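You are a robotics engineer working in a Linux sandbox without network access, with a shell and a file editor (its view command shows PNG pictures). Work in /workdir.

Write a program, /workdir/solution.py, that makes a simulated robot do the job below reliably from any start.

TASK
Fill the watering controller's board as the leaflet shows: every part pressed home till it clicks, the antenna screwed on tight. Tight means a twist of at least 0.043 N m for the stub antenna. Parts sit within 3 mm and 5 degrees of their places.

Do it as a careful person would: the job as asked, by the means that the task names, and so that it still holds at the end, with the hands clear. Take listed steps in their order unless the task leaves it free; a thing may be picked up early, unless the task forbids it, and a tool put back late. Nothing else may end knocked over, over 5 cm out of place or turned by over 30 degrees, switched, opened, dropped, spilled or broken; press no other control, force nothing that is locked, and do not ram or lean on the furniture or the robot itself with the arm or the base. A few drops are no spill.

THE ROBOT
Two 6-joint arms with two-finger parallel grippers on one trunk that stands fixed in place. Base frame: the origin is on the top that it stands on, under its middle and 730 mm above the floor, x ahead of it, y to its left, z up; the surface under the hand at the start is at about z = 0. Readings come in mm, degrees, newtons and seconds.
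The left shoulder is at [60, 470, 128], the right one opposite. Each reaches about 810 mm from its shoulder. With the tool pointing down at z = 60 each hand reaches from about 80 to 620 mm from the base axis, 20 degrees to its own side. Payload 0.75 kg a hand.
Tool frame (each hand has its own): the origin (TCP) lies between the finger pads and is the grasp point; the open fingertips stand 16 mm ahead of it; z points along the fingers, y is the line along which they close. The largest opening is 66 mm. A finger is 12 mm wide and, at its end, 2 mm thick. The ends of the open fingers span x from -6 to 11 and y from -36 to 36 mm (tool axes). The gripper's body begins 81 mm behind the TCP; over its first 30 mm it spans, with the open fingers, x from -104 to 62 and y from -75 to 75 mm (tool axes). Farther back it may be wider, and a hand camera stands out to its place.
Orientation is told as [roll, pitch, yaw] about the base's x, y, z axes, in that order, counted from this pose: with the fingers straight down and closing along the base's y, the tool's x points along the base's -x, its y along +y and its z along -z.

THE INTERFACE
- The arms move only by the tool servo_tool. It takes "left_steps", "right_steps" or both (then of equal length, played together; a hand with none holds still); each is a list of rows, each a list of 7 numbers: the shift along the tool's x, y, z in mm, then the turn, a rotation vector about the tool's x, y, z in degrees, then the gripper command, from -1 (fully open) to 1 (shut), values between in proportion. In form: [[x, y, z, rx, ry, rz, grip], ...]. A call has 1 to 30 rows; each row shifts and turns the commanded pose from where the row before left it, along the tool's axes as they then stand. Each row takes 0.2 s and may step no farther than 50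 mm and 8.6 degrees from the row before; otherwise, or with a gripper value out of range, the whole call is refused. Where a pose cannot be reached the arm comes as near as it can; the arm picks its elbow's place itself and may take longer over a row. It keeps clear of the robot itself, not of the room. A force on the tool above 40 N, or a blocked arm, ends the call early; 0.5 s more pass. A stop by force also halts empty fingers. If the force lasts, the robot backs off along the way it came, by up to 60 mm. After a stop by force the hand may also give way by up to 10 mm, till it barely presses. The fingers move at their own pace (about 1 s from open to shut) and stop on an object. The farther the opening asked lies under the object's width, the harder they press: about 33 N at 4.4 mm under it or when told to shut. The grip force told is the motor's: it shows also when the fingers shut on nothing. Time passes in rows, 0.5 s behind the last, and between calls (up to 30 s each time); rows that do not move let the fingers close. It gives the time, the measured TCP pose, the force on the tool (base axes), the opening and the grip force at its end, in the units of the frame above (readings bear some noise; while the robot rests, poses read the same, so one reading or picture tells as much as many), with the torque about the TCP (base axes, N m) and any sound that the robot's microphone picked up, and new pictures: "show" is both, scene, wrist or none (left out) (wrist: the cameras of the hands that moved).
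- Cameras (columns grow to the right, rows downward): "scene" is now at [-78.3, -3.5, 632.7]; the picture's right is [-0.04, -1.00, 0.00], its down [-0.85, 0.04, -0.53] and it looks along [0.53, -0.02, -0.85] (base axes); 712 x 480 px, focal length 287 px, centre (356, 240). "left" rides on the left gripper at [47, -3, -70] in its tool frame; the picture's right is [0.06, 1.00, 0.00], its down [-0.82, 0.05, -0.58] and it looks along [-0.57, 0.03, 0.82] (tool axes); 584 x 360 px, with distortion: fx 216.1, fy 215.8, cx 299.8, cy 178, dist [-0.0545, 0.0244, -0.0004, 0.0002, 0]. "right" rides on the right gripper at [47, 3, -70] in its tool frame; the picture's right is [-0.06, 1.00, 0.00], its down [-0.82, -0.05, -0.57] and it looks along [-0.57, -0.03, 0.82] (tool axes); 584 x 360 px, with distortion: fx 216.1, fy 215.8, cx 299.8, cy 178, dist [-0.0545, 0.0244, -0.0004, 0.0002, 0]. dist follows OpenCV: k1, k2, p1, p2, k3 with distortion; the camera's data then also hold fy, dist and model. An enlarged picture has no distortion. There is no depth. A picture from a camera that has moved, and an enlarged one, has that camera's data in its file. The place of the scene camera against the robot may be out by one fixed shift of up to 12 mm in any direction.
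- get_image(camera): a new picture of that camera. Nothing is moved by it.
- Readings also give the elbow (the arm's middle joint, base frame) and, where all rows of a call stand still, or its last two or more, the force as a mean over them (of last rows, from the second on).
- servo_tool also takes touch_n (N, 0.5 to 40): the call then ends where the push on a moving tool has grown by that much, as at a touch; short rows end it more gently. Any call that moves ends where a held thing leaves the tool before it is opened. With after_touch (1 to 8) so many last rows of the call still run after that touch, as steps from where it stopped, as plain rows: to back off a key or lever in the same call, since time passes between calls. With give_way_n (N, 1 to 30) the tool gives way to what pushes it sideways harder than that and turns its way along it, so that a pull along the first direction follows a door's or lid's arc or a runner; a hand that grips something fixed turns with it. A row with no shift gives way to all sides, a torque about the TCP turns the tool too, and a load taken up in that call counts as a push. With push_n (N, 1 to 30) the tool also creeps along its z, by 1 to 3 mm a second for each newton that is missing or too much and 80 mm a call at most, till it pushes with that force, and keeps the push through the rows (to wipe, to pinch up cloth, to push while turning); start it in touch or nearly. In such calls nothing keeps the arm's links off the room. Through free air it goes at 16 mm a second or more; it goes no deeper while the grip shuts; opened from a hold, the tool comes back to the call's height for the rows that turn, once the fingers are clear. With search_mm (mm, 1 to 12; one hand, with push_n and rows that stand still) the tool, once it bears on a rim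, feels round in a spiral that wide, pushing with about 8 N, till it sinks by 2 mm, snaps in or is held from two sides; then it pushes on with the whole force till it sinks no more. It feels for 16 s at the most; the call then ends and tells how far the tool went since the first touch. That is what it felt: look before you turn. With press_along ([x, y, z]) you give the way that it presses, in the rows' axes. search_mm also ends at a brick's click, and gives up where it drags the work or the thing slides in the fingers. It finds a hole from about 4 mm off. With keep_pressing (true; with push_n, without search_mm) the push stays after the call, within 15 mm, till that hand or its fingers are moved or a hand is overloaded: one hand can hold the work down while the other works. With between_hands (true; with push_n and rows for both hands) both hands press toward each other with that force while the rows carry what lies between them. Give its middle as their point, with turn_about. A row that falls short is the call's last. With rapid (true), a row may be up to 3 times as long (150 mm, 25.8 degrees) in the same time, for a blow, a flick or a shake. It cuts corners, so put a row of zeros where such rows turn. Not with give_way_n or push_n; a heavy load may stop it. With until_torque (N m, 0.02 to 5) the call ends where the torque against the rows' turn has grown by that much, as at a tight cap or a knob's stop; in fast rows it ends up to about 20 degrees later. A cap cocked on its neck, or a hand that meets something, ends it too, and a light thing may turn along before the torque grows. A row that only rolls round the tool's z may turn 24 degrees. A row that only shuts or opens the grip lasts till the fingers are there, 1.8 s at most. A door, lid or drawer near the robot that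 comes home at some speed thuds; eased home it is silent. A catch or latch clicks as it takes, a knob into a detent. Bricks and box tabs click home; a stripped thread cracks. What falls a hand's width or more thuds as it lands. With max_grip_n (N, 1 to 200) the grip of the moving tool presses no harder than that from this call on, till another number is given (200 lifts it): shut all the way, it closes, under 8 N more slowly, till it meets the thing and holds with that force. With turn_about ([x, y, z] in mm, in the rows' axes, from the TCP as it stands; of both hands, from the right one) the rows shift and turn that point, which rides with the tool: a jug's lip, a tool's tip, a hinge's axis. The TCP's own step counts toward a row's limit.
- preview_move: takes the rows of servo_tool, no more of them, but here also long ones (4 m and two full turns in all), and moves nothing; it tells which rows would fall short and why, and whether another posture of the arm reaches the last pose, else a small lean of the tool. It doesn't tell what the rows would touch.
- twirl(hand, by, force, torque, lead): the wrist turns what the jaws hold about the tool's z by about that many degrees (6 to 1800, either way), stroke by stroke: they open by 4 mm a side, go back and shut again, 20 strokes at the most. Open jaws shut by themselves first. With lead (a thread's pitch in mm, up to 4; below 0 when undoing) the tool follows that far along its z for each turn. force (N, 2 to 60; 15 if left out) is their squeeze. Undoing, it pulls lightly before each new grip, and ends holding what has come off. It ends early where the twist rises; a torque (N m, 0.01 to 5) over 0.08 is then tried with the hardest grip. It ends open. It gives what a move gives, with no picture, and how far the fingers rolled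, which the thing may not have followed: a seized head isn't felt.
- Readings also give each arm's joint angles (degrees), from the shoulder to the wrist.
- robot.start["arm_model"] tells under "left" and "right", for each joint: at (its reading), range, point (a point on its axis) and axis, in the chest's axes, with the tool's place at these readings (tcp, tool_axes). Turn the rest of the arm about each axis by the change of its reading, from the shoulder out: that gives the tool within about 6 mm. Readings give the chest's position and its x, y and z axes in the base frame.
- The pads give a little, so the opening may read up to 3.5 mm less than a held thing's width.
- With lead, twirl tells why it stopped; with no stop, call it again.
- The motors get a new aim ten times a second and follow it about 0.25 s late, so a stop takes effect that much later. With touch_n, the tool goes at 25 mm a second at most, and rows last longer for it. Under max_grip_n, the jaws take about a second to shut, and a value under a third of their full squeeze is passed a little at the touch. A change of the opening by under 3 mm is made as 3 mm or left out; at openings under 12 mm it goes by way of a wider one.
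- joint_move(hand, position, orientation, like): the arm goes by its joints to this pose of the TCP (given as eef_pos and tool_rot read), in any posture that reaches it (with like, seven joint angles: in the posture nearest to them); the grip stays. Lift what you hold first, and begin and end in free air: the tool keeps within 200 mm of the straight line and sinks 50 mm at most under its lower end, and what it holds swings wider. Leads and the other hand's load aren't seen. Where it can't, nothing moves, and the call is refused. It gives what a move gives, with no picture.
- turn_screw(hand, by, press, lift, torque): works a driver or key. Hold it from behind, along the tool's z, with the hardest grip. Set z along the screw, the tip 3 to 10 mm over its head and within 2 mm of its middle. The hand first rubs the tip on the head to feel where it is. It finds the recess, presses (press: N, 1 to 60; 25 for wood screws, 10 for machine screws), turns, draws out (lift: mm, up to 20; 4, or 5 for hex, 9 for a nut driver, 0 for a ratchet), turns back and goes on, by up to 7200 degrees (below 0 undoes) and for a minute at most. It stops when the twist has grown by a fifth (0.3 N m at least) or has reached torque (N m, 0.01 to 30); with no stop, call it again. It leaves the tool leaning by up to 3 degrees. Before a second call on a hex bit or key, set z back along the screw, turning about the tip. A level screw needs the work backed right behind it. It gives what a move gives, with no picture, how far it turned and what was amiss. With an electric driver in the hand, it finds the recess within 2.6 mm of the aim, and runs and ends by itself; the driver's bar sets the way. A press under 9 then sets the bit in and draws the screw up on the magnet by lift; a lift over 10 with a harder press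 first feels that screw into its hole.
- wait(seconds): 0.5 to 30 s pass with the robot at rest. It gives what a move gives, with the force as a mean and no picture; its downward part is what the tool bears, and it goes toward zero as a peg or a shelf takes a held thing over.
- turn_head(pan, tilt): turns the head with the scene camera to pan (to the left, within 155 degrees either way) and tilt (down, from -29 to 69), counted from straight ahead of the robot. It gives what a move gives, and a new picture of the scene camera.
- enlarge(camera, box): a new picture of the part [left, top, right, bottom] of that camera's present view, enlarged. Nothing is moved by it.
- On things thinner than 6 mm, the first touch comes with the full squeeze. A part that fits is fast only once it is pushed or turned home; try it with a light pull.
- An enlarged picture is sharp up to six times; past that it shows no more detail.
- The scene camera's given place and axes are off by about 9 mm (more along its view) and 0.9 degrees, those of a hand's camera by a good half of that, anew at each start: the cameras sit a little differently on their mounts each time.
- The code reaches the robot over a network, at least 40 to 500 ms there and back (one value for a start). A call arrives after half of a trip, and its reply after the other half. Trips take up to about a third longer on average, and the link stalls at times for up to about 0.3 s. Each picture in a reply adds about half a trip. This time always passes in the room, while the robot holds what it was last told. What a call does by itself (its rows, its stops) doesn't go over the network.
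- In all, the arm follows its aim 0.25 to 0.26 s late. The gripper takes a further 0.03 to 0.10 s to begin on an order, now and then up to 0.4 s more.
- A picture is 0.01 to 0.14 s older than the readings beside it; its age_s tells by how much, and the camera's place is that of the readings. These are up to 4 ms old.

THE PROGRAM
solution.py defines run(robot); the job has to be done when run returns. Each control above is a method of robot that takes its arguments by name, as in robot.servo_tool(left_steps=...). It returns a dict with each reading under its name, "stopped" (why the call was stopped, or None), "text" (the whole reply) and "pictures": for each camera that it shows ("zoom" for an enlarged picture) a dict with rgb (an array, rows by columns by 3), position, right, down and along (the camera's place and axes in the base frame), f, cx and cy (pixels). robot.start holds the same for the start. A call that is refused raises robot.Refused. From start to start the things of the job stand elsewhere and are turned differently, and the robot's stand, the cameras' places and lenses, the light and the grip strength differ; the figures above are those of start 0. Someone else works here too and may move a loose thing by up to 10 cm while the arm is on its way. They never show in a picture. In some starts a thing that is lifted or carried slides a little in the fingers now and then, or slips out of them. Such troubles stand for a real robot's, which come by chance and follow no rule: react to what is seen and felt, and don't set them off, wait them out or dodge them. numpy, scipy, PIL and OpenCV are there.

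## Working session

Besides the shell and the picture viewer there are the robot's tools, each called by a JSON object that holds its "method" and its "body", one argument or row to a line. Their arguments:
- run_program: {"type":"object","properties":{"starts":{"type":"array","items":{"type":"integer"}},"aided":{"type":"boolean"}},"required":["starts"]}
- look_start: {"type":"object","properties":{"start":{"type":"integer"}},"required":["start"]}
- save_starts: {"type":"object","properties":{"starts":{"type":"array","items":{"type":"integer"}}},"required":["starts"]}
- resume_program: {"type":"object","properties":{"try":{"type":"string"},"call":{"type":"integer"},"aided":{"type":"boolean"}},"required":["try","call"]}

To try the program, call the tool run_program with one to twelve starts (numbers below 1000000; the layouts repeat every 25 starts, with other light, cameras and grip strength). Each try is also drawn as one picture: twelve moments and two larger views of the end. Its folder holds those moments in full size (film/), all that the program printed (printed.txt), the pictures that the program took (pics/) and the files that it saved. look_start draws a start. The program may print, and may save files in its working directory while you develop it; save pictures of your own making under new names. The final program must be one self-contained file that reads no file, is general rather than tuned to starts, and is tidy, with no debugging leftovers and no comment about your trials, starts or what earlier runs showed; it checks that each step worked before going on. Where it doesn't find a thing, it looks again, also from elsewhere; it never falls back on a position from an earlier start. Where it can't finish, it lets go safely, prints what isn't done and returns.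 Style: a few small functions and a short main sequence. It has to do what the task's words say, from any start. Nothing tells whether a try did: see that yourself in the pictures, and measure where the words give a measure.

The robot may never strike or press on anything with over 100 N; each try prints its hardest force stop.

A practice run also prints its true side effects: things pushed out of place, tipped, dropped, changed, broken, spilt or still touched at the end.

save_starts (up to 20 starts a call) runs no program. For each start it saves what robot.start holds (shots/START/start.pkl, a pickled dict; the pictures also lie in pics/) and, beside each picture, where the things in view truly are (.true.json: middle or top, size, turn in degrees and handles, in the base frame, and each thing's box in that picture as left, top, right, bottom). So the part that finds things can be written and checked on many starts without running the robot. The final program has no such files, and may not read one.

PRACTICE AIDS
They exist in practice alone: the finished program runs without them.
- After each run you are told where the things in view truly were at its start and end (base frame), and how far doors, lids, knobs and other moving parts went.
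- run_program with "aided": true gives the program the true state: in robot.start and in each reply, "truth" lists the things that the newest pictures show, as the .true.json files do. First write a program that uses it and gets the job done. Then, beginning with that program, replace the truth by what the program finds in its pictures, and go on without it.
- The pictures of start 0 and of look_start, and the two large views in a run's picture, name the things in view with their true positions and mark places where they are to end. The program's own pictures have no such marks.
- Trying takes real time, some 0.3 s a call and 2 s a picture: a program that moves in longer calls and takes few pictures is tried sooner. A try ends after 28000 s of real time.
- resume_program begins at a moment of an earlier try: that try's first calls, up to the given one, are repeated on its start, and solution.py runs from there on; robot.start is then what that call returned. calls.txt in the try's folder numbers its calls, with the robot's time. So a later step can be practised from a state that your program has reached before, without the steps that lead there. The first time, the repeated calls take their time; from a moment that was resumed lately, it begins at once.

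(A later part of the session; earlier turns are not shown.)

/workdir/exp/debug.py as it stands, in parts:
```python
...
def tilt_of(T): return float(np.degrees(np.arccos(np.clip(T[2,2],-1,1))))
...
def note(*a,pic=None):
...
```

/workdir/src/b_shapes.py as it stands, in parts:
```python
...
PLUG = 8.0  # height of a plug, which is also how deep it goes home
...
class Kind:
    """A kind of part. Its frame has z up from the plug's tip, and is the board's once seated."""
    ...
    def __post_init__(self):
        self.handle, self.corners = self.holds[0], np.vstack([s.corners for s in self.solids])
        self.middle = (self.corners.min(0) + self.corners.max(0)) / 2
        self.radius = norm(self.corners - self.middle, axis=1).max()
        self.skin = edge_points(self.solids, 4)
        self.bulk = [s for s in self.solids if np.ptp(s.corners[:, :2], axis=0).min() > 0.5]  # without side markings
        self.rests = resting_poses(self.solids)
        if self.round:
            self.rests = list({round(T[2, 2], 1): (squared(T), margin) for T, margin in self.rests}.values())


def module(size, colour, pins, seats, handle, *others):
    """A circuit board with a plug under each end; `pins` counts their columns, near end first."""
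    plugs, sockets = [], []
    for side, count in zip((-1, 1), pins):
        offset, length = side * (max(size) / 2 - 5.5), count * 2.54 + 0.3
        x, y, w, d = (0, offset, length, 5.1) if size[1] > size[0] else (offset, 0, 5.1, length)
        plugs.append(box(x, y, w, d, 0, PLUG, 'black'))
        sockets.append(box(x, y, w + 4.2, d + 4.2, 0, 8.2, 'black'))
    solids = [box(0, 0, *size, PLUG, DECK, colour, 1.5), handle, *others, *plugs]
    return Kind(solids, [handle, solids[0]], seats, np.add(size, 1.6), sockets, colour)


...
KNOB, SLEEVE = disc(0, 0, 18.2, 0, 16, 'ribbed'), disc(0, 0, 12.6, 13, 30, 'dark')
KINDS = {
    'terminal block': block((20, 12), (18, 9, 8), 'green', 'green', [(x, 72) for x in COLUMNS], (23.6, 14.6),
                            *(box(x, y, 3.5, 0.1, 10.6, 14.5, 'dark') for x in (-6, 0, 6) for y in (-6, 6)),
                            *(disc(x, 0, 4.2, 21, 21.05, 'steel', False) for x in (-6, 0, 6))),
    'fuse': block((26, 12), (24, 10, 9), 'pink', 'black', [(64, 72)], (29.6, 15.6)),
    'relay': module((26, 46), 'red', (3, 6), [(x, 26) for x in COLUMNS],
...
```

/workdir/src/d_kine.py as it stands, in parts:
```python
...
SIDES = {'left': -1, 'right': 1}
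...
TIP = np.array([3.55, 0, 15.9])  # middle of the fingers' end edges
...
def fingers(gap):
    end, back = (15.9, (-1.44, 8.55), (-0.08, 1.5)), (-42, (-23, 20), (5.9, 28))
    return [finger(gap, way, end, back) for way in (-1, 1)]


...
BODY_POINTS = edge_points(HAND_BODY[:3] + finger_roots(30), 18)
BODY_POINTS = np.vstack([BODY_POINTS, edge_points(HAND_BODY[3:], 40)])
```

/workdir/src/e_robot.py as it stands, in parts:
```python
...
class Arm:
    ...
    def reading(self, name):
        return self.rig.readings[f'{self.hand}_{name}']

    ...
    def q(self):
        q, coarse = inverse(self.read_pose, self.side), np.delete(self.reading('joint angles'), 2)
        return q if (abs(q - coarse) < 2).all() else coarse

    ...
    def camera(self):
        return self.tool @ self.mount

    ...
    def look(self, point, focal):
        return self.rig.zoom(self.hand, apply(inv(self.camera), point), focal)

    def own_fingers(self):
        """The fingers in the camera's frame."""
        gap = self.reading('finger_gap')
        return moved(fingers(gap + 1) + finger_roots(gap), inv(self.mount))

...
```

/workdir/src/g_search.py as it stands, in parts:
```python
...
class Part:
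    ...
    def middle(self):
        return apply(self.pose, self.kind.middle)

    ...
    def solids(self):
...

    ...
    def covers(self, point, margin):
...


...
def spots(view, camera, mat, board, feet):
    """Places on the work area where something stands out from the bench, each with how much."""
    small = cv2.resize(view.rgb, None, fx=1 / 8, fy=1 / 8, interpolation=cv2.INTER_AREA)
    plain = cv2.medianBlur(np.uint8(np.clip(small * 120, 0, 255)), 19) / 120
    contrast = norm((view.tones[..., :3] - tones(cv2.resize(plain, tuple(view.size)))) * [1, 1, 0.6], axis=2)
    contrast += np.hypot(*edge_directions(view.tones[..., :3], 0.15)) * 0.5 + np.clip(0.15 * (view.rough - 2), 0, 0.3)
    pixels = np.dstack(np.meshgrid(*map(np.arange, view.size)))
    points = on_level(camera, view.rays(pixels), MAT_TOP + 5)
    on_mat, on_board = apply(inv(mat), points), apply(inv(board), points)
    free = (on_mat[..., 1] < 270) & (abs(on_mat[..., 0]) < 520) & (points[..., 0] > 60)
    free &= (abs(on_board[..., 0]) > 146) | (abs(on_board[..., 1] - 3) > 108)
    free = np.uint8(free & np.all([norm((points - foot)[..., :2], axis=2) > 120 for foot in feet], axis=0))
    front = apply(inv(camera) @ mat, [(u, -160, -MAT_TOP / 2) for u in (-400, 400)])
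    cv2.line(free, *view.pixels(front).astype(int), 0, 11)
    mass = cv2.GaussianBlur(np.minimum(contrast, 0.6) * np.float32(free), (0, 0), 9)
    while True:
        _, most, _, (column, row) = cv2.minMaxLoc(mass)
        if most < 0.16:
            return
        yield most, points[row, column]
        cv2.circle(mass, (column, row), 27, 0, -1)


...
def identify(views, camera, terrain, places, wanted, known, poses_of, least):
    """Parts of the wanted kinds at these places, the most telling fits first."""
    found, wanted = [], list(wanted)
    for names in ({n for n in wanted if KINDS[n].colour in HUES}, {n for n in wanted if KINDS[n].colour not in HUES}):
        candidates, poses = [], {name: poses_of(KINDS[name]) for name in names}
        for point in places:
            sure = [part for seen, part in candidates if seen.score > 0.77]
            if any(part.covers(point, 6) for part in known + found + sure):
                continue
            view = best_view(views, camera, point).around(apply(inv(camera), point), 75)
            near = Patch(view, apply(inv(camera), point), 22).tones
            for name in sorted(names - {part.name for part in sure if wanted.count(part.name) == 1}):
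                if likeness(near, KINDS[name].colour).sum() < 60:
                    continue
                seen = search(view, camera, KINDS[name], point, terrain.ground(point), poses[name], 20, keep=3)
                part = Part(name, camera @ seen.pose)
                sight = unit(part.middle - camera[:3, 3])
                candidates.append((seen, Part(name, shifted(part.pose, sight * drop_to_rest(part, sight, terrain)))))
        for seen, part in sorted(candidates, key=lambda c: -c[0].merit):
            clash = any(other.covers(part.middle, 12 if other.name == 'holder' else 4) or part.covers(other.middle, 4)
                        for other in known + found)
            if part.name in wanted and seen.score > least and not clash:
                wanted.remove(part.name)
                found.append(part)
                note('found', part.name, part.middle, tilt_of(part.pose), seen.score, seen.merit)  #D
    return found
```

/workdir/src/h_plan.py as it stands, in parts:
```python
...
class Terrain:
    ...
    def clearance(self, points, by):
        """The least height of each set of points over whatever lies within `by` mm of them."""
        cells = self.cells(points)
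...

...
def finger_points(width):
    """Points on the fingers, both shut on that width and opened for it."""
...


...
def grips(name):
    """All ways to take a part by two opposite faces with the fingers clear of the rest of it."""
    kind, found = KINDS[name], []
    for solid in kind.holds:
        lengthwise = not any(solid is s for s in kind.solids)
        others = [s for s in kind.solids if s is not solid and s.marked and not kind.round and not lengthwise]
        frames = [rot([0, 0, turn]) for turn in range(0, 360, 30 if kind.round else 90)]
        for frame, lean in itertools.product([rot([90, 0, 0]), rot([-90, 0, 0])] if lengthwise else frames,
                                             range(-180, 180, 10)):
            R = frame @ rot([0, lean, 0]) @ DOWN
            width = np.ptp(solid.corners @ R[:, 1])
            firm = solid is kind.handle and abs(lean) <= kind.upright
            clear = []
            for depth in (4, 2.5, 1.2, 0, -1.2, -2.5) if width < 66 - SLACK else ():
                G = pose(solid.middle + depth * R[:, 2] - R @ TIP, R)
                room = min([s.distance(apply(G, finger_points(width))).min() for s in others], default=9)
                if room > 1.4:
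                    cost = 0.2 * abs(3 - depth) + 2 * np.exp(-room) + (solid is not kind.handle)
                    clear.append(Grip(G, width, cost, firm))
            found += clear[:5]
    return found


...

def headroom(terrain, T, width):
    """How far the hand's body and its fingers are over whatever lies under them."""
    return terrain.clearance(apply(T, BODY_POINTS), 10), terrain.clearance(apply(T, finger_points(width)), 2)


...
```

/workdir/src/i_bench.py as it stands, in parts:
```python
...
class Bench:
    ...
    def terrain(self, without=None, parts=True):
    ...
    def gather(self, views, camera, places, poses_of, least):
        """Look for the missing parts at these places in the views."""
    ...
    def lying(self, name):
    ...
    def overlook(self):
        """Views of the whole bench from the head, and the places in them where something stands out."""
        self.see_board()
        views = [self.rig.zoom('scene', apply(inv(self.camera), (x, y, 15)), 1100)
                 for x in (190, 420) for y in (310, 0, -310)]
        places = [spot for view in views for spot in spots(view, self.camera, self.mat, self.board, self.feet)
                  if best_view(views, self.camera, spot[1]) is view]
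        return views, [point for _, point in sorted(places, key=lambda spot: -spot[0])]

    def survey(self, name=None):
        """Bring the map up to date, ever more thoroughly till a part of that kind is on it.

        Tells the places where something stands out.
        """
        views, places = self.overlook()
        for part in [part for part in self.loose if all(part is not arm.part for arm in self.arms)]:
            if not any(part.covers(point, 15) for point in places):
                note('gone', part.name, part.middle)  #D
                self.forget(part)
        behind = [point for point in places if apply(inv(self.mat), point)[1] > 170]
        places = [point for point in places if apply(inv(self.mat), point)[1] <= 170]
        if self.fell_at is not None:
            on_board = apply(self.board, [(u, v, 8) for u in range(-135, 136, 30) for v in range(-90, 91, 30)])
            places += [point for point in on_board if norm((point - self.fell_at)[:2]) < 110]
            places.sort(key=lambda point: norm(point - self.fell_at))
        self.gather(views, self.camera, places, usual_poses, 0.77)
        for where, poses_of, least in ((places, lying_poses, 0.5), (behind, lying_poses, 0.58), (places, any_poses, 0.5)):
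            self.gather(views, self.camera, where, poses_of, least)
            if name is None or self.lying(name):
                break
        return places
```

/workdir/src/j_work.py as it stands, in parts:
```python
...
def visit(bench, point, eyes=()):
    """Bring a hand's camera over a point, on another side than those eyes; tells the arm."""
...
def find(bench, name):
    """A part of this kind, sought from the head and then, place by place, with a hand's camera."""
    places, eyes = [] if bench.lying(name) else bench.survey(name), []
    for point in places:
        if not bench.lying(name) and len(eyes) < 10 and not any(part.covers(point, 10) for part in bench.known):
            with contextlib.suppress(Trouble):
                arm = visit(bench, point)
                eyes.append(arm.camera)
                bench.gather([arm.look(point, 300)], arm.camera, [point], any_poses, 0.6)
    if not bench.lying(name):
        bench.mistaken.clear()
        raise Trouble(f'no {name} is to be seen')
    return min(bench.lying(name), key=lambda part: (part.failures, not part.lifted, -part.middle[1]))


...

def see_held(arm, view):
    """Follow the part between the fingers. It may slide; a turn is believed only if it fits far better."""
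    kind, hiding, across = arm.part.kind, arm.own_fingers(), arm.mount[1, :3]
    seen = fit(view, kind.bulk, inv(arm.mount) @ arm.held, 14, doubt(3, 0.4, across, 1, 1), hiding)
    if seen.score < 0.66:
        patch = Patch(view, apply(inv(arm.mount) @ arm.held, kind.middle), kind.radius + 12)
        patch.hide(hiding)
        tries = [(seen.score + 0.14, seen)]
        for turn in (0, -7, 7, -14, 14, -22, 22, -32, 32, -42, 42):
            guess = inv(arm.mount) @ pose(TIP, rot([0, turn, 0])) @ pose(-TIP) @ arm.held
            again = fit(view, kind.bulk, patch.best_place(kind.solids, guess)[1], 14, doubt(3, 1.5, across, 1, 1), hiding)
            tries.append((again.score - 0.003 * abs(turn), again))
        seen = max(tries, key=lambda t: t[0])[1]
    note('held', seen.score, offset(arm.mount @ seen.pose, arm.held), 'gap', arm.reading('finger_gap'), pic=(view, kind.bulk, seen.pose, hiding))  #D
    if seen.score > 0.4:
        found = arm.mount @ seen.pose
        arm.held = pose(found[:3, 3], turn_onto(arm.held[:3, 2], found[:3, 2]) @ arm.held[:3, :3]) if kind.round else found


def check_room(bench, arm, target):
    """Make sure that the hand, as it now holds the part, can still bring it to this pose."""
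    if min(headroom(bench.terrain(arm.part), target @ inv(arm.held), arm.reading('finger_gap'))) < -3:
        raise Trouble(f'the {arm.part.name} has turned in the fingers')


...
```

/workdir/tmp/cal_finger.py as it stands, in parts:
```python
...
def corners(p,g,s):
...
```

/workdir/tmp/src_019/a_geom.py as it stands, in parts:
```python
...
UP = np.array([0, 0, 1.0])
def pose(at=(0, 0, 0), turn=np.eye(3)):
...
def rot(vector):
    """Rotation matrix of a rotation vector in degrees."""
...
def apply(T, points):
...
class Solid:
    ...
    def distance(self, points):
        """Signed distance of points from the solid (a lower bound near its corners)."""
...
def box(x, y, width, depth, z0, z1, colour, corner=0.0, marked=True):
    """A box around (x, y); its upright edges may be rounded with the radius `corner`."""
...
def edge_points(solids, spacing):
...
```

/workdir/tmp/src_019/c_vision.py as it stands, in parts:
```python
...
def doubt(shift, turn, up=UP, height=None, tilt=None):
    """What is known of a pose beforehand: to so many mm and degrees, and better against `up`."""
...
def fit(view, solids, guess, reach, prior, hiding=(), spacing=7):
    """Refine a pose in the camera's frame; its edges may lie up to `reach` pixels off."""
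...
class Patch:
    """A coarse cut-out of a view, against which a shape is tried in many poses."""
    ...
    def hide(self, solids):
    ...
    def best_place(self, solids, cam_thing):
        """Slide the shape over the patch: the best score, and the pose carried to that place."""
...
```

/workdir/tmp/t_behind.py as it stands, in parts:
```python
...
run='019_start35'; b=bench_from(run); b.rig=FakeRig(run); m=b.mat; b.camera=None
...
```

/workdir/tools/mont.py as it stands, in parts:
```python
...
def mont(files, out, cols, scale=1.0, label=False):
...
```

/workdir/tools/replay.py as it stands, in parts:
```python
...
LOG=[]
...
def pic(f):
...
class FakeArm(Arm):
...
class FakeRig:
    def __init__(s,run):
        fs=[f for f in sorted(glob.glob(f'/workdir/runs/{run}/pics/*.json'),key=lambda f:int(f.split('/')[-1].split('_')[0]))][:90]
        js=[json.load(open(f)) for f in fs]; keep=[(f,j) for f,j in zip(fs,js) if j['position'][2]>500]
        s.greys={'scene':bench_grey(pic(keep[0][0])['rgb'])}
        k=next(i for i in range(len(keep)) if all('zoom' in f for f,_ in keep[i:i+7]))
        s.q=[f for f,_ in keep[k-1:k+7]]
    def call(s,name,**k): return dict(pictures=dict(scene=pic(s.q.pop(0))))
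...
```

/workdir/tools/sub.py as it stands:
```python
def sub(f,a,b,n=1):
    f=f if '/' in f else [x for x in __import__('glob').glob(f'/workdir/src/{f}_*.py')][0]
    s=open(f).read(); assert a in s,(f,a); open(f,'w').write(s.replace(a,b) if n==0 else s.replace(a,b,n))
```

```bash
cd /workdir && export OMP_NUM_THREADS=1; python - <<'EOF'
exec(open('tools/sub.py').read())
sub('h','''def headroom(terrain, T, width):
    """How far the hand's body and its fingers are over whatever lies under them."""
    return terrain.clearance(apply(T, BODY_POINTS), 10), terrain.clearance(apply(T, finger_points(width)), 2)''','''def headroom(terrain, T, width, margin=10):
    """How far the hand's body, with a margin round it, and its fingers are over whatever lies under them."""
    return terrain.clearance(apply(T, BODY_POINTS), margin), terrain.clearance(apply(T, finger_points(width)), 2)''')
sub('j',"arm.reading('finger_gap'))) < -3:","arm.reading('finger_gap'), 2)) < -2.5:")
sub('i','for x in (190, 420) for y','for x in (60, 250, 450) for y')
sub('g','''    free = (on_mat[..., 1] < 270) & (abs(on_mat[..., 0]) < 520) & (points[..., 0] > 60)
''','''    free = (on_mat[..., 1] < 270) & (abs(on_mat[..., 0]) < 520) & (points[..., 0] > -50)
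    free &= (points[..., 0] > 65) | (abs(points[..., 1]) > 80)
''')
s=open('src/j_work.py').read()
a=s.index('def see_held'); b=s.index("    note('held'")
s=s[:a]+'''def see_held(arm, view):
    """Follow the part between the fingers. It may slide; a turn is believed only if it fits far better."""
    kind, hiding, cam_tool = arm.part.kind, arm.own_fingers(), inv(arm.mount)
    axes = [np.eye(3)[1]] + [arm.held[:3, 2]] * kind.swivels

    def fitted(guess, turn):
        prior = doubt(3, turn, cam_tool[:3, 1], 1, 1)
        prior[3:, 3:] -= 0.9 * kind.swivels * np.outer(guess[:3, 2], guess[:3, 2]) * (guess[:3, 2] @ prior[3:, 3:] @ guess[:3, 2])
        return fit(view, kind.bulk, guess, 14, prior, hiding)

    seen = first = fitted(cam_tool @ arm.held, 0.4)
    if seen.score < 0.66:
        patch = Patch(view, apply(cam_tool @ arm.held, kind.middle), kind.radius + 12)
        patch.hide(hiding)
        tries = [(first.score + 0.14, first)]
        for axis, turn in itertools.product(axes, (0, -7, 7, -14, 14, -22, 22, -32, 32, -42, 42)):
            guess = cam_tool @ pose(TIP, rot(axis * turn)) @ pose(-TIP) @ arm.held
            again = fitted(patch.best_place(kind.solids, guess)[1], 1.5)
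            tries.append((again.score * min(again.marks / (first.marks + 1e-6), 1) - 0.003 * abs(turn), again))
        seen = max(tries, key=lambda t: t[0])[1]
'''+s[b:]
open('src/j_work.py','w').write(s)
sub('b','''        self.skin = edge_points(self.solids, 4)
''','''        self.skin = edge_points(self.solids, 4)
        self.swivels = len(self.handle.corners) == len(KNOB.corners) and not self.round  # held by a round piece
''')
EOF
cat tmp/t_no.py; cat tmp/t_held2.py | head -30
```

```text
exec(open('/workdir/tmp/t_plan2.py').read().split("if __name__")[0])
np.set_printoptions(precision=1,suppress=True,linewidth=200)
for run,name,n,hand in (('019_start32','soil board',89,'left'),):
    b=bench_from(run); part=b.lying(name)[0]
    d,v=getv(f'runs/{run}/v{n:03d}.pkl'); part.pose=d['cams'][hand][0]@d['pose']
    print(name,part.middle,apply(inv(b.mat),part.middle),part.pose[2,:3]*57.3)
    b.loose=[p for p in b.loose if list(KINDS).index(p.name)>=list(KINDS).index(name)]
    t=b.terrain(part); arm=[a for a in b.arms if a.hand==hand][0]; rows=[]
    for k,g in enumerate(grips(name)):
        T=part.pose@g.pose
        if T[2,2]<-.45:
            s=max(arm.strain(T),arm.strain(T@pose(-STANDOFF*UP)),arm.strain(pose(STANDOFF*UP)@T))
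            rows.append((k,round(g.width),round(180-tilt_of(T)),float(s),t.clearance(apply(T,BODY_POINTS),10),t.clearance(apply(T,finger_points(g.width)),2),arm.joints(T)))
    rows.sort(key=lambda r:-(min(r[4]-4,r[5]-1,0)-10*np.isinf(r[3])))
    print(len(rows),sum(np.isfinite(r[3]) for r in rows))
    for r in rows[:24:2]: print(r[:3],np.array(r[3:6]),r[6])
import sys; sys.argv=['x']
exec(open('/workdir/tmp/t_held.py').read().split("if __name__")[0])
want={('35',5),('35',27),('35',55),('39',47),('39',28),('35',103)}
ims=[[],[],[]]
for run,name,g,held,views in cases(['019_start35','019_start39']):
    c,n,v,mount,gap=views[0]
    if (run[-2:],n) not in want: continue
    kind=KINDS[name]; hiding=moved(fingers(gap+1)+finger_roots(gap),inv(mount))
    for k,a in enumerate((None,0,10)):
        f=hyp(v,kind,mount,held,hiding,a or 0)
        p=v.pixels(apply(inv(mount)@held,kind.middle)).astype(int); x0,y0=p[0]-65,p[1]-55
        im=cv2.resize(np.uint8(255*(v.picture['rgb'][y0:y0+110,x0:x0+130]/255)**.7),None,fx=2,fy=2,interpolation=cv2.INTER_CUBIC)
        if a is not None:
            e=find_edges(v,kind.solids,f.pose,hiding,3,5)
            for q,t in zip(e.pixels,match_edges(v,e,f.pose,.8)[1]): cv2.circle(im,tuple(np.int32((q-[x0,y0]+.25)*32)),14,(0,255,255) if t>.5 else (255,0,0),-1,cv2.LINE_AA,4)
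        cv2.putText(im,f'{run[-2:]}#{n} {a} {f.score:.2f}',(3,14),0,.5,(255,255,0),1); ims[k].append(im)
mont(sum(ims,[]),'tmp/m.png',6)
```

```bash
cd /workdir && export OMP_NUM_THREADS=1; python - <<'EOF'
exec(open('tools/sub.py').read())
sub('j','''        prior = doubt(3, turn, cam_tool[:3, 1], 1, 1)
        prior[3:, 3:] -= 0.9 * kind.swivels * np.outer(guess[:3, 2], guess[:3, 2]) * (guess[:3, 2] @ prior[3:, 3:] @ guess[:3, 2])
        return fit(view, kind.bulk, guess, 14, prior, hiding)
''','''        return fit(view, kind.bulk, guess, 14, doubt(3, turn, cam_tool[:3, 1], 1, 3 if kind.swivels else 1), hiding)
''')
sub('b','''    return Kind(solids, [handle, solids[0]], seats''','''    core = box(*handle.middle[:2] / 2, 4, 4, PLUG, max(s.corners[:, 2].max() for s in solids), colour)
    return Kind(solids, [handle, solids[0], core], seats''')
sub('h','''        others = [s for s in kind.solids if s is not solid and s.marked and not kind.round and not lengthwise]
''','''        axis = np.linspace(solid.middle - 12 * UP, solid.middle + 12 * UP, 25)
        others = [s for s in kind.solids if s.marked and not kind.round
                  and (s.distance(axis).min() > 0 if lengthwise else s is not solid)]
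''')
EOF
python - <<'EOF'
exec(open('/workdir/tools/replay.py').read())
for n in KINDS:
    if n!='holder': t=time.time(); g=grips(n); print(n,len(g),sum(x.firm for x in g),sorted({round(x.width,1) for x in g}),round(time.time()-t,1))
EOF
python tmp/t_no.py; cat tmp/t_plan2.py
```

```text
terminal block 600 108 [np.float64(12.0), np.float64(20.0), np.float64(21.0)] 0.4
fuse 756 192 [np.float64(12.0), np.float64(21.0), np.float64(26.0)] 0.0
relay 1184 220 [np.float64(15.5), np.float64(15.6), np.float64(19.0), np.float64(26.0), np.float64(46.0)] 0.3
wireless board 1054 124 [np.float64(9.6), np.float64(17.0), np.float64(22.0), np.float64(26.0), np.float64(48.0)] 0.3
power module 930 84 [np.float64(14.6), np.float64(16.0), np.float64(24.0), np.float64(42.0)] 0.5
soil board 922 134 [np.float64(10.0), np.float64(10.6), np.float64(22.0), np.float64(34.0)] 0.4
clock board 906 72 [np.float64(9.5), np.float64(23.1), np.float64(26.0), np.float64(38.0)] 0.4
main controller 580 74 [np.float64(9.6), np.float64(20.0), np.float64(22.0), np.float64(34.0)] 0.3
alarm 766 132 [np.float64(10.4), np.float64(15.0), np.float64(22.0), np.float64(32.0)] 0.3
display 915 88 [np.float64(8.2), np.float64(27.0), np.float64(38.0), np.float64(40.0), np.float64(46.0)] 0.3
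knob 2160 300 [np.float64(18.3)] 0.0
antenna 2160 60 [np.float64(12.7)] 0.0
soil board [148.7 370.8  11.3] [-376.5 -184.9    0.3] [49.9  0.5 28.1]
271 124
(887, 11, 41) [ 0.6 10.4  2.1] [ 41.9   5.6 139.1   8.7  76.8 137.9]
(889, 11, 41) [ 0.6 12.3  2. ] [ 41.8   5.5 138.7   8.6  77.3 137.9]
(891, 11, 35) [ 1.  17.3  4.3] [ 36.3  -1.1 143.4  12.1  72.3 133. ]
(909, 11, 35) [ 1.  14.1  2.4] [ 37.5   0.2 142.7  12.8  71.6 -46.4]
(912, 11, 41) [0.6 9.2 0.8] [ 42.7   6.7 137.8   9.3  76.8 -41.6]
(886, 11, 49) [ 0.4  3.8 -0. ] [ 46.5  12.2 134.4   5.7  82.3 141.6]
(45, 10, 63) [  0.9 -12.3   2.5] [ 107.2   17.6  142.6  -25.9   80.9 -112.6]
(43, 10, 63) [  1.  -13.5   1.4] [ 106.9   17.7  143.   -26.2   80.4 -112.5]
(42, 10, 63) [  1.  -14.    0.8] [ 106.8   17.8  143.2  -26.3   80.2 -112.4]
(131, 10, 63) [  0.9 -14.7   1.1] [105.6  18.4 142.1 -27.3  80.4  67. ]
(406, 22, 63) [  0.9 -15.6  -5.9] [ 105.4   18.5  142.4  -27.6   80.1 -112.9]
(404, 22, 63) [  1.  -16.7  -7. ] [ 105.1   18.6  142.7  -27.9   79.6 -112.7]
exec(open('/workdir/tools/replay.py').read())
def bench_from(run): return undump(f'tmp/bench_{run}.pkl')
def play(b,tag):
    out=[]; t=time.time()
    for name,kind in KINDS.items():
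        for place in kind.seats:
            goals=[b.board@pose((*place,kind.sits),rot([0,0,a])) for a in kind.turns]
            for part in sorted([p for p in b.loose if p.name==name],key=lambda p:-p.middle[1]):
                s=''; p0=part.middle
                try:
                    for _ in range(5):
                        LOG.clear(); m=Planner(b.arms,b.terrain(part),part,goals).first_move(lambda a,g:0,False); s+=f'{m.arm.hand[0]}{LOG[-1][-1]:.0f}'
                        if m.final: break
                        part.pose=m.target
                    if len(s)>3 or float(s[1:])>6: out.append(f'{name[:4]}:{s}')
                    break
                except AttributeError: out.append(f'{name[:4]}FAIL{s}{p0[:2].round()}')
            b.loose.remove(part); b.seated.append(Part(name,pose((*place,kind.sits))))
    print(tag,round(time.time()-t),'s',' '.join(out),flush=True)
if __name__=='__main__':
    for run in sys.argv[1:]: play(bench_from(run),run)
```

```bash
cd /workdir && export OMP_NUM_THREADS=1; python - <<'EOF'
s=open('tools/replay.py').read()
s=s.replace("""        k=next(i for i in range(len(keep)) if all('zoom' in f for f,_ in keep[i:i+7]))
        s.q=[f for f,_ in keep[k-1:k+7]]""","""        n=7 if int(run[:3])<23 else 10
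        k=next(i for i in range(len(keep)) if all('zoom' in f for f,_ in keep[i:i+n]))
        s.q=[f for f,_ in keep[k-1:k+n]]
        if n==7: s.q=s.q[:5]+s.q[2:]""")
open('tools/replay.py','w').write(s)
EOF
cat tmp/t_behind.py; python - <<'EOF'
exec(open('/workdir/tools/replay.py').read())
r=FakeRig('019_start35'); fs=r.q[-3:]
mont([pic(f)['rgb'][:300] for f in fs[1:]],'tmp/m.png',2)
EOF
```

```text
exec(open('/workdir/tmp/t_plan2.py').read().split("if __name__")[0])
run='019_start35'; b=bench_from(run); b.rig=FakeRig(run); m=b.mat; b.camera=None
false=min(b.lying('knob'),key=lambda p:p.middle[0]); b.loose.remove(false); b.mistaken.append(false)
b.mistaken+=[Part('knob',shifted(false.pose,[14,16,7])),false]; b.loose.remove(b.lying('knob')[0]); LOG.clear(); t=time.time(); b.survey('knob'); print([(l[0],l[1],l[2].round(),l[3:]) for l in LOG if l[0] in('found','gone')],time.time()-t)
b.mistaken+=[]; 
if len(b.lying('knob'))<2:
    k=b.lying('knob')[0]; b.loose.remove(k); b.seated.append(Part('knob',pose((82,-68,7.5))));b.mistaken.append(k)
    b.rig=FakeRig(run); LOG.clear(); t=time.time(); b.survey('knob'); print([(l[0],l[1],l[2].round(),l[3:]) for l in LOG if l[0] in('found','gone')],time.time()-t)
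    b.seated.pop(); b.loose.append(k)
print([apply(inv(b.mat),p.middle).round() for p in b.lying('knob')])
pickle.dump(dump(b),open(f'tmp/bench_{run}.pkl','wb'))
b=bench_from('019_start39'); d,v=getv('runs/019_start39/v057.pkl'); b.lying('fuse')[0].pose=d['cams']['right'][0]@d['pose']; pickle.dump(dump(b),open('tmp/bench_019_start39.pkl','wb'))
b=bench_from('019_start32'); d,v=getv('runs/019_start32/v089.pkl'); b.lying('soil board')[0].pose=d['cams']['left'][0]@d['pose']; pickle.dump(dump(b),open('tmp/bench_019_start32.pkl','wb'))
```

View /workdir/tmp/m.png

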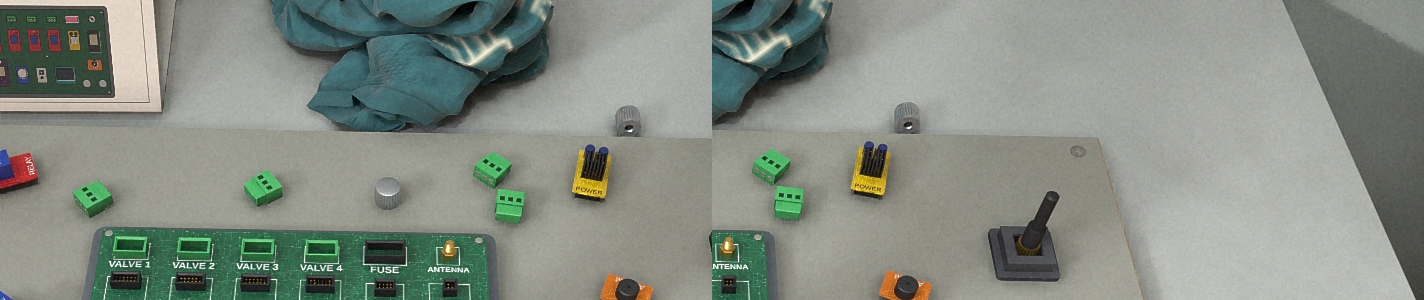

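```bash
cd /workdir && export OMP_NUM_THREADS=1; cat > tmp/t_kn.py <<'EOF'
exec(open('/workdir/tmp/t_plan2.py').read().split("if __name__")[0])
np.set_printoptions(precision=0,suppress=True,linewidth=200)
_s=search
def search(view,camera,kind,point,ground,poses,*a,**k):
    f=_s(view,camera,kind,point,ground,poses,*a,**k)
    if kind is KINDS['knob'] and f.score>0.4: print('  knob',len(poses),apply(inv(B.mat),point)[:2],round(ground),apply(inv(B.mat)@camera@f.pose,kind.middle),round(tilt_of(camera@f.pose)),round(f.score,2),round(f.merit))
    return f
for run in sys.argv[1:]:
    print(run); t=time.time()
    b=B=object.__new__(Bench); b.rig=FakeRig(run); b.arms=[FakeArm(h) for h in SIDES]
    b.camera=b.board=b.mat=b.fell_at=b.holder=None; b.loose,b.seated,b.mistaken=[],[],[]
    LOG.clear(); b.survey('nothing')
    print([(l[1],apply(inv(b.mat),l[2]),round(l[4],2),round(l[5])) for l in LOG if l[0]=='found' and (l[1]=='knob' or l[4]<0.7)],b.missing,round(time.time()-t))
EOF
python tmp/t_kn.py 019_start35 020_start58 | sed 's/array//g; s/np.float64//g'
```

```text
019_start35
  knob 1 [-295. -189.] 0 [-307. -198.   -3.] 8 0.44 74
  knob 1 [ 158. -184.] 0 [ 148. -174.   -3.] 10 0.54 56
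  knob 1 [-295. -206.] 0 [-307. -198.   -3.] 7 0.44 83
  knob 1 [-357. -145.] 11 [-364. -157.    8.] 1 0.43 46
  knob 1 [ 80. 165.] 0 [ 94. 176.  -3.] 1 0.41 66
  knob 1 [ 145. -195.] 0 [ 139. -175.   -3.] 1 0.46 52
  knob 1 [67. 90.] 11 [65. 92.  8.] 1 0.71 270
  knob 1 [  80. -206.] 0 [  63. -206.   -3.] 10 0.48 56
  knob 1 [-512.  164.] 0 [-511.  179.   -3.] 8 0.45 55
  knob 1 [  37. -196.] 0 [  53. -206.   -3.] 8 0.46 57
  knob 1 [  81. -189.] 0 [  63. -206.   -3.] 10 0.48 58
  knob 1 [316.  74.] 11 [314.  67.   8.] 3 0.41 69
  knob 1 [-374. -132.] 11 [-378. -154.    8.] 16 0.42 64
  knob 1 [  37. -213.] 0 [  53. -207.   -3.] 8 0.46 58
  knob 1 [-132.  160.] 11 [-128.  182.    8.] 5 0.45 77
  knob 1 [-310. -195.] 0 [-307. -198.   -3.] 7 0.47 93
  knob 1 [ 159. -163.] 0 [ 148. -174.   -3.] 10 0.57 62
  knob 26 [-295. -189.] 0 [-288. -190.   -1.] 84 0.46 118
  knob 26 [ 158. -184.] 0 [ 161. -181.   -2.] 86 0.74 199
  knob 26 [-341. -145.] 11 [-354. -148.    9.] 90 0.43 95
  knob 26 [-302. -145.] 11 [-295. -147.   10.] 88 0.43 80
  knob 26 [-320. -145.] 11 [-332. -155.   10.] 87 0.55 104
  knob 26 [-270. -144.] 11 [-270. -146.    9.] 90 0.44 83
  knob 26 [-252. -144.] 11 [-266. -146.    9.] 90 0.44 91
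  knob 26 [-357. -145.] 11 [-354. -148.    9.] 90 0.42 96
  knob 26 [-465.  170.] 0 [-488.  204.   -2.] 89 0.5 116
  knob 26 [-285. -150.] 11 [-296. -147.    9.] 90 0.42 84
  knob 26 [ 145. -195.] 0 [ 161. -180.   -2.] 89 0.7 194
  knob 26 [-236. -143.] 11 [-246. -146.    9.] 90 0.45 97
  knob 26 [-333. -183.] 0 [-343. -167.   -2.] 91 0.51 132
  knob 26 [67. 90.] 11 [65. 92.  8.] 1 0.71 270
  knob 26 [-482.  161.] 0 [-483.  194.   -1.] 85 0.47 103
  knob 26 [  80. -206.] 0 [  62. -186.   -2.] 89 0.54 112
  knob 26 [-371. -151.] 11 [-354. -148.    9.] 90 0.42 103
  knob 26 [-512.  164.] 0 [-506.  173.   -1.] 81 0.45 104
  knob 26 [ 172. -173.] 0 [ 162. -181.   -1.] 83 0.75 234
  knob 26 [  37. -196.] 0 [  51. -187.   -2.] 89 0.61 100
  knob 26 [-294. -131.] 11 [-296. -147.    9.] 89 0.42 97
  knob 26 [ 395. -289.] 0 [ 409. -270.   -2.] 90 0.4 67
  knob 26 [  81. -189.] 0 [  62. -186.   -2.] 89 0.52 81
  knob 26 [-326. -160.] 0 [-343. -167.   -1.] 87 0.5 97
  knob 26 [-258. -160.] 0 [-278. -141.   -2.] 89 0.44 80
  knob 26 [315.  14.] 11 [329.  30.   9.] 89 0.56 138
  knob 26 [316.  74.] 11 [305.  52.   9.] 90 0.56 134
  knob 26 [-240. -160.] 0 [-252. -140.   -2.] 91 0.44 93
  knob 26 [  64. -231.] 0 [  52. -208.   -2.] 90 0.56 127
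  knob 26 [-347. -126.] 11 [-354. -148.    9.] 89 0.43 106
  knob 26 [132. 170.] 0 [112. 176.  -2.] 89 0.45 101
  knob 26 [235. -14.] 11 [230.   6.   9.] 90 0.5 102
  knob 26 [-138. -201.] 0 [-129. -184.   -2.] 91 0.53 116
  knob 26 [-343. -162.] 0 [-343. -167.   -2.] 89 0.49 116
  knob 26 [224.  28.] 11 [231.   7.   9.] 90 0.41 97
  knob 26 [-374. -132.] 11 [-354. -148.    9.] 89 0.43 110
  knob 26 [  37. -213.] 0 [  53. -207.   -2.] 89 0.62 115
  knob 26 [ 95. 148.] 11 [111. 165.   9.] 89 0.45 110
  knob 26 [237. 121.] 11 [218. 124.   9.] 90 0.76 274
  knob 26 [-132.  160.] 11 [-116.  182.    9.] 91 0.54 120
  knob 26 [-158. -202.] 0 [-155. -178.   -3.] 99 0.44 97
  knob 26 [-159.  158.] 11 [-153.  181.    9.] 90 0.5 101
  knob 26 [ 170. -195.] 0 [ 161. -181.   -2.] 89 0.76 226
  knob 26 [ 115. -189.] 0 [ 139. -173.   -2.] 88 0.64 217
  knob 26 [-278. -196.] 0 [-298. -200.   -2.] 89 0.44 127
  knob 26 [-249.  156.] 11 [-230.  168.    9.] 89 0.41 72
  knob 26 [-264. -128.] 11 [-270. -146.    9.] 89 0.43 94
  knob 26 [-384.  -38.] 11 [-385.  -25.    9.] 89 0.43 74
  knob 26 [-224. -159.] 11 [-246. -146.    9.] 91 0.44 107
  knob 26 [-310. -195.] 0 [-297. -199.   -2.] 91 0.45 118
  knob 26 [-248. -127.] 11 [-246. -146.    9.] 89 0.47 120
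  knob 26 [ 159. -163.] 0 [ 139. -174.   -2.] 91 0.64 191
  knob 26 [-373. -168.] 0 [-363. -150.   -1.] 84 0.55 139
  knob 26 [-113. -165.] 0 [-130. -176.   -2.] 89 0.52 96
[('clock board', ([-398.,  -14.,    5.]), (0.56), 427), ('knob', ([65., 92.,  8.]), (0.71), 270), ('knob', ([-356., -155.,   10.]), (0.55), 139)] [] 41
020_start58
  knob 1 [282.  -4.] 11 [294. -22.   8.] 1 0.48 72
  knob 1 [ 78. 165.] 0 [ 94. 179.  -3.] 11 0.42 70
  knob 1 [-222. -177.] 0 [-243. -168.   -3.] 14 0.62 135
  knob 1 [-359. -146.] 11 [-363. -156.    8.] 3 0.44 46
  knob 1 [105. 167.] 0 [ 93. 179.  -3.] 11 0.41 55
  knob 1 [-237. -182.] 0 [-243. -166.   -3.] 17 0.59 111
  knob 1 [-231. -147.] 11 [-240. -169.    8.] 13 0.62 132
  knob 1 [-258. -145.] 11 [-241. -168.    8.] 11 0.59 109
  knob 1 [-127.  162.] 0 [-112.  189.   -3.] 1 0.47 38
  knob 1 [199.  84.] 11 [200.  88.   8.] 1 0.7 246
  knob 1 [386.  32.] 11 [387.  36.   8.] 1 0.54 164
  knob 1 [-375. -147.] 11 [-381. -157.    8.] 10 0.41 69
  knob 1 [-252. -172.] 0 [-243. -168.   -3.] 14 0.62 133
  knob 1 [ -33. -211.] 0 [ -53. -197.   -3.] 2 0.45 66
  knob 1 [-243. -156.] 11 [-239. -172.    8.] 14 0.6 142
  knob 1 [ 91. 145.] 11 [ 92. 169.   8.] 11 0.43 55
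  knob 1 [-462.  157.] 0 [-469.  188.   -3.] 1 0.48 57
  knob 1 [395.  15.] 11 [387.  36.   8.] 1 0.54 161
  knob 1 [347.  28.] 11 [334.  33.   8.] 6 0.42 78
  knob 1 [282. -47.] 11 [297. -27.   8.] 2 0.55 61
  knob 1 [ -30. -156.] 11 [ -37. -159.    8.] 10 0.48 86
  knob 26 [-232.  166.] 0 [-247.  168.   -2.] 84 0.48 97
  knob 26 [-112. -223.] 0 [-105. -212.   -2.] 91 0.57 119
  knob 26 [-343. -147.] 11 [-334. -156.   10.] 87 0.5 102
  knob 26 [-301. -146.] 11 [-298. -149.    9.] 90 0.4 81
  knob 26 [-326. -146.] 11 [-334. -157.    9.] 90 0.48 96
  knob 26 [-275. -145.] 11 [-290. -149.   10.] 84 0.43 85
  knob 26 [105. 167.] 0 [107. 172.  -2.] 90 0.43 106
  knob 26 [ 160. -230.] 0 [ 161. -209.   -2.] 89 0.43 83
  knob 26 [-231. -147.] 11 [-240. -169.    8.] 13 0.62 132
  knob 26 [-268. -205.] 0 [-281. -191.   -2.] 89 0.46 135
  knob 26 [-258. -145.] 11 [-270. -148.   10.] 84 0.42 76
  knob 26 [-127.  162.] 0 [-112.  188.   -3.] 179 0.46 94
  knob 26 [199.  84.] 11 [200.  88.   8.] 1 0.7 246
  knob 26 [386.  32.] 11 [387.  36.   8.] 1 0.54 164
  knob 26 [-274. -219.] 0 [-280. -207.   -0.] 78 0.58 154
  knob 26 [ 146. -223.] 0 [ 164. -209.   -2.] 90 0.44 95
  knob 26 [315. -24.] 11 [296. -22.   9.] 90 0.53 209
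  knob 26 [-246. -135.] 11 [-260. -154.    9.] 91 0.48 109
  knob 26 [-291. -134.] 11 [-270. -148.   10.] 84 0.42 87
  knob 26 [ -97. -227.] 0 [-105. -212.   -2.] 90 0.58 130
  knob 26 [214. -34.] 11 [196. -30.   9.] 89 0.5 166
  knob 26 [-290. -218.] 0 [-283. -210.   -1.] 83 0.55 147
  knob 26 [289.  18.] 11 [280.  -2.   9.] 91 0.57 144
  knob 26 [320.  74.] 11 [328.  54.   9.] 91 0.6 136
  knob 26 [-317. -134.] 11 [-298. -149.    9.] 89 0.41 92
  knob 26 [-310. -158.] 11 [-298. -149.   10.] 85 0.43 73
  knob 26 [126. 165.] 0 [107. 172.  -2.] 87 0.45 115
  knob 26 [-433.  159.] 0 [-437.  187.   -1.] 87 0.47 92
  knob 26 [-223. -193.] 0 [-237. -181.   -0.] 78 0.54 137
  knob 26 [-208. -172.] 0 [-214. -168.   -1.] 81 0.48 106
  knob 26 [ -33. -211.] 0 [ -53. -197.   -2.] 88 0.45 84
  knob 26 [-187.  147.] 11 [-181.  164.    9.] 91 0.43 81
  knob 26 [-275.  157.] 11 [-271.  174.    9.] 90 0.47 91
  knob 26 [-243. -156.] 11 [-239. -172.    8.] 14 0.6 142
  knob 26 [-346. -170.] 0 [-340. -152.   -2.] 89 0.5 106
  knob 26 [-263. -190.] 0 [-282. -189.   -2.] 89 0.41 91
  knob 26 [-266. -161.] 0 [-275. -151.   -2.] 89 0.45 62
  knob 26 [-377. -170.] 0 [-371. -153.   -2.] 89 0.5 119
  knob 26 [-331. -162.] 0 [-325. -151.   -1.] 83 0.48 95
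  knob 26 [ -89. -184.] 0 [-112. -186.   -1.] 84 0.46 95
  knob 26 [-277. -175.] 0 [-281. -191.   -1.] 83 0.48 84
  knob 26 [-462.  157.] 0 [-468.  188.   -2.] 90 0.45 120
  knob 26 [-363. -162.] 0 [-362. -146.   -1.] 85 0.41 96
  knob 26 [395.  15.] 11 [387.  36.   8.] 179 0.45 135
  knob 26 [-338. -131.] 11 [-339. -150.    9.] 89 0.4 90
  knob 26 [ -94. -167.] 0 [-113. -186.   -1.] 82 0.56 128
  knob 26 [114. 140.] 11 [105. 162.   9.] 91 0.42 108
  knob 26 [-315. -173.] 0 [-326. -153.   -2.] 89 0.55 105
  knob 26 [-293. -169.] 0 [-281. -188.   -2.] 89 0.43 83
  knob 26 [282. -47.] 11 [299. -27.   8.] 100 0.49 169
  knob 26 [-356. -130.] 11 [-356. -150.   10.] 87 0.41 98
  knob 26 [ -30. -156.] 11 [ -37. -159.    8.] 10 0.48 86
  knob 26 [-270. -129.] 11 [-273. -148.   10.] 85 0.4 92
[('terminal block', ([120., 116.,   6.]), (0.7), 535), ('fuse', ([-236., -174.,   -2.]), (0.57), 150), ('knob', ([200.,  88.,   8.]), (0.7), 246), ('knob', ([386.,  36.,   8.]), (0.54), 164)] ['relay'] 41
```

```bash
cd /workdir && export OMP_NUM_THREADS=1; python - <<'EOF'
exec(open('tools/sub.py').read())
sub('g','if part.name in wanted and seen.score > least and not clash:','if part.name in wanted and min(seen.score, seen.merit / 300) > least and not clash:')
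sub('i','''        for where, poses_of, least in ((places, lying_poses, 0.5), (behind, lying_poses, 0.58), (places, any_poses, 0.5)):
''','''        for where, poses_of, least in ((places, lying_poses, 0.52), (behind, lying_poses, 0.56),
                                       (places, any_poses, 0.52), (places, lying_poses, 0.43)):
''')
sub('j','''    places, eyes = [] if bench.lying(name) else bench.survey(name), []
    for point in places:
        if not bench.lying(name) and len(eyes) < 10 and not any(part.covers(point, 10) for part in bench.known):
            with contextlib.suppress(Trouble):
                arm = visit(bench, point)
                eyes.append(arm.camera)
                bench.gather([arm.look(point, 300)], arm.camera, [point], any_poses, 0.6)
''','''    places = [] if bench.lying(name) else bench.survey(name)
    places = [point for point in places if not any(part.covers(point, 10) for part in bench.known)]
    while places and not bench.lying(name):
        near = [point for point in places if norm(point - places[0]) < 45]
        places = [point for point in places if norm(point - near[0]) >= 45]
        with contextlib.suppress(Trouble):
            arm = visit(bench, near[0])
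            bench.gather([arm.look(near[0], 300)], arm.camera, near, any_poses, 0.6)
''')
EOF
sed -i "s/f.score>0.4: print/f.score>0.5 and apply(inv(B.mat),point)[1]>170: print/; s/b.survey('nothing')/b.survey('nothing' if run[-2:]=='35' else 'relay')/" tmp/t_kn.py; python tmp/t_kn.py 019_start35 | sed 's/array//g; s/np.float64//g' | tail -12
```

```text
  knob 26 [155. 252.] 0 [140. 269.  -4.] 103 0.55 100
  knob 26 [-219.  177.] 0 [-243.  209.   -2.] 89 0.65 137
  knob 26 [ 18. 240.] 0 [ 13. 241.  -2.] 90 0.58 202
  knob 26 [-353.  257.] 0 [-340.  249.   -2.] 91 0.63 74
  knob 26 [-150.  181.] 0 [-159.  207.   -2.] 89 0.55 117
  knob 26 [-240.  179.] 0 [-243.  208.   -2.] 89 0.66 162
  knob 26 [-311.  174.] 0 [-334.  208.   -2.] 89 0.6 97
  knob 26 [-388.  209.] 0 [-420.  238.   -2.] 89 0.61 107
  knob 26 [-312.  219.] 0 [-326.  208.   -3.] 168 0.55 92
  knob 26 [-177.  175.] 0 [-163.  209.   -2.] 90 0.53 71
  knob 26 [250. 170.] 0 [253. 181.  -2.] 90 0.77 326
[('clock board', ([-398.,  -14.,    5.]), (0.56), 427), ('knob', ([65., 92.,  8.]), (0.71), 270), ('knob', ([253., 180.,  -2.]), (0.77), 326)] [] 46
```

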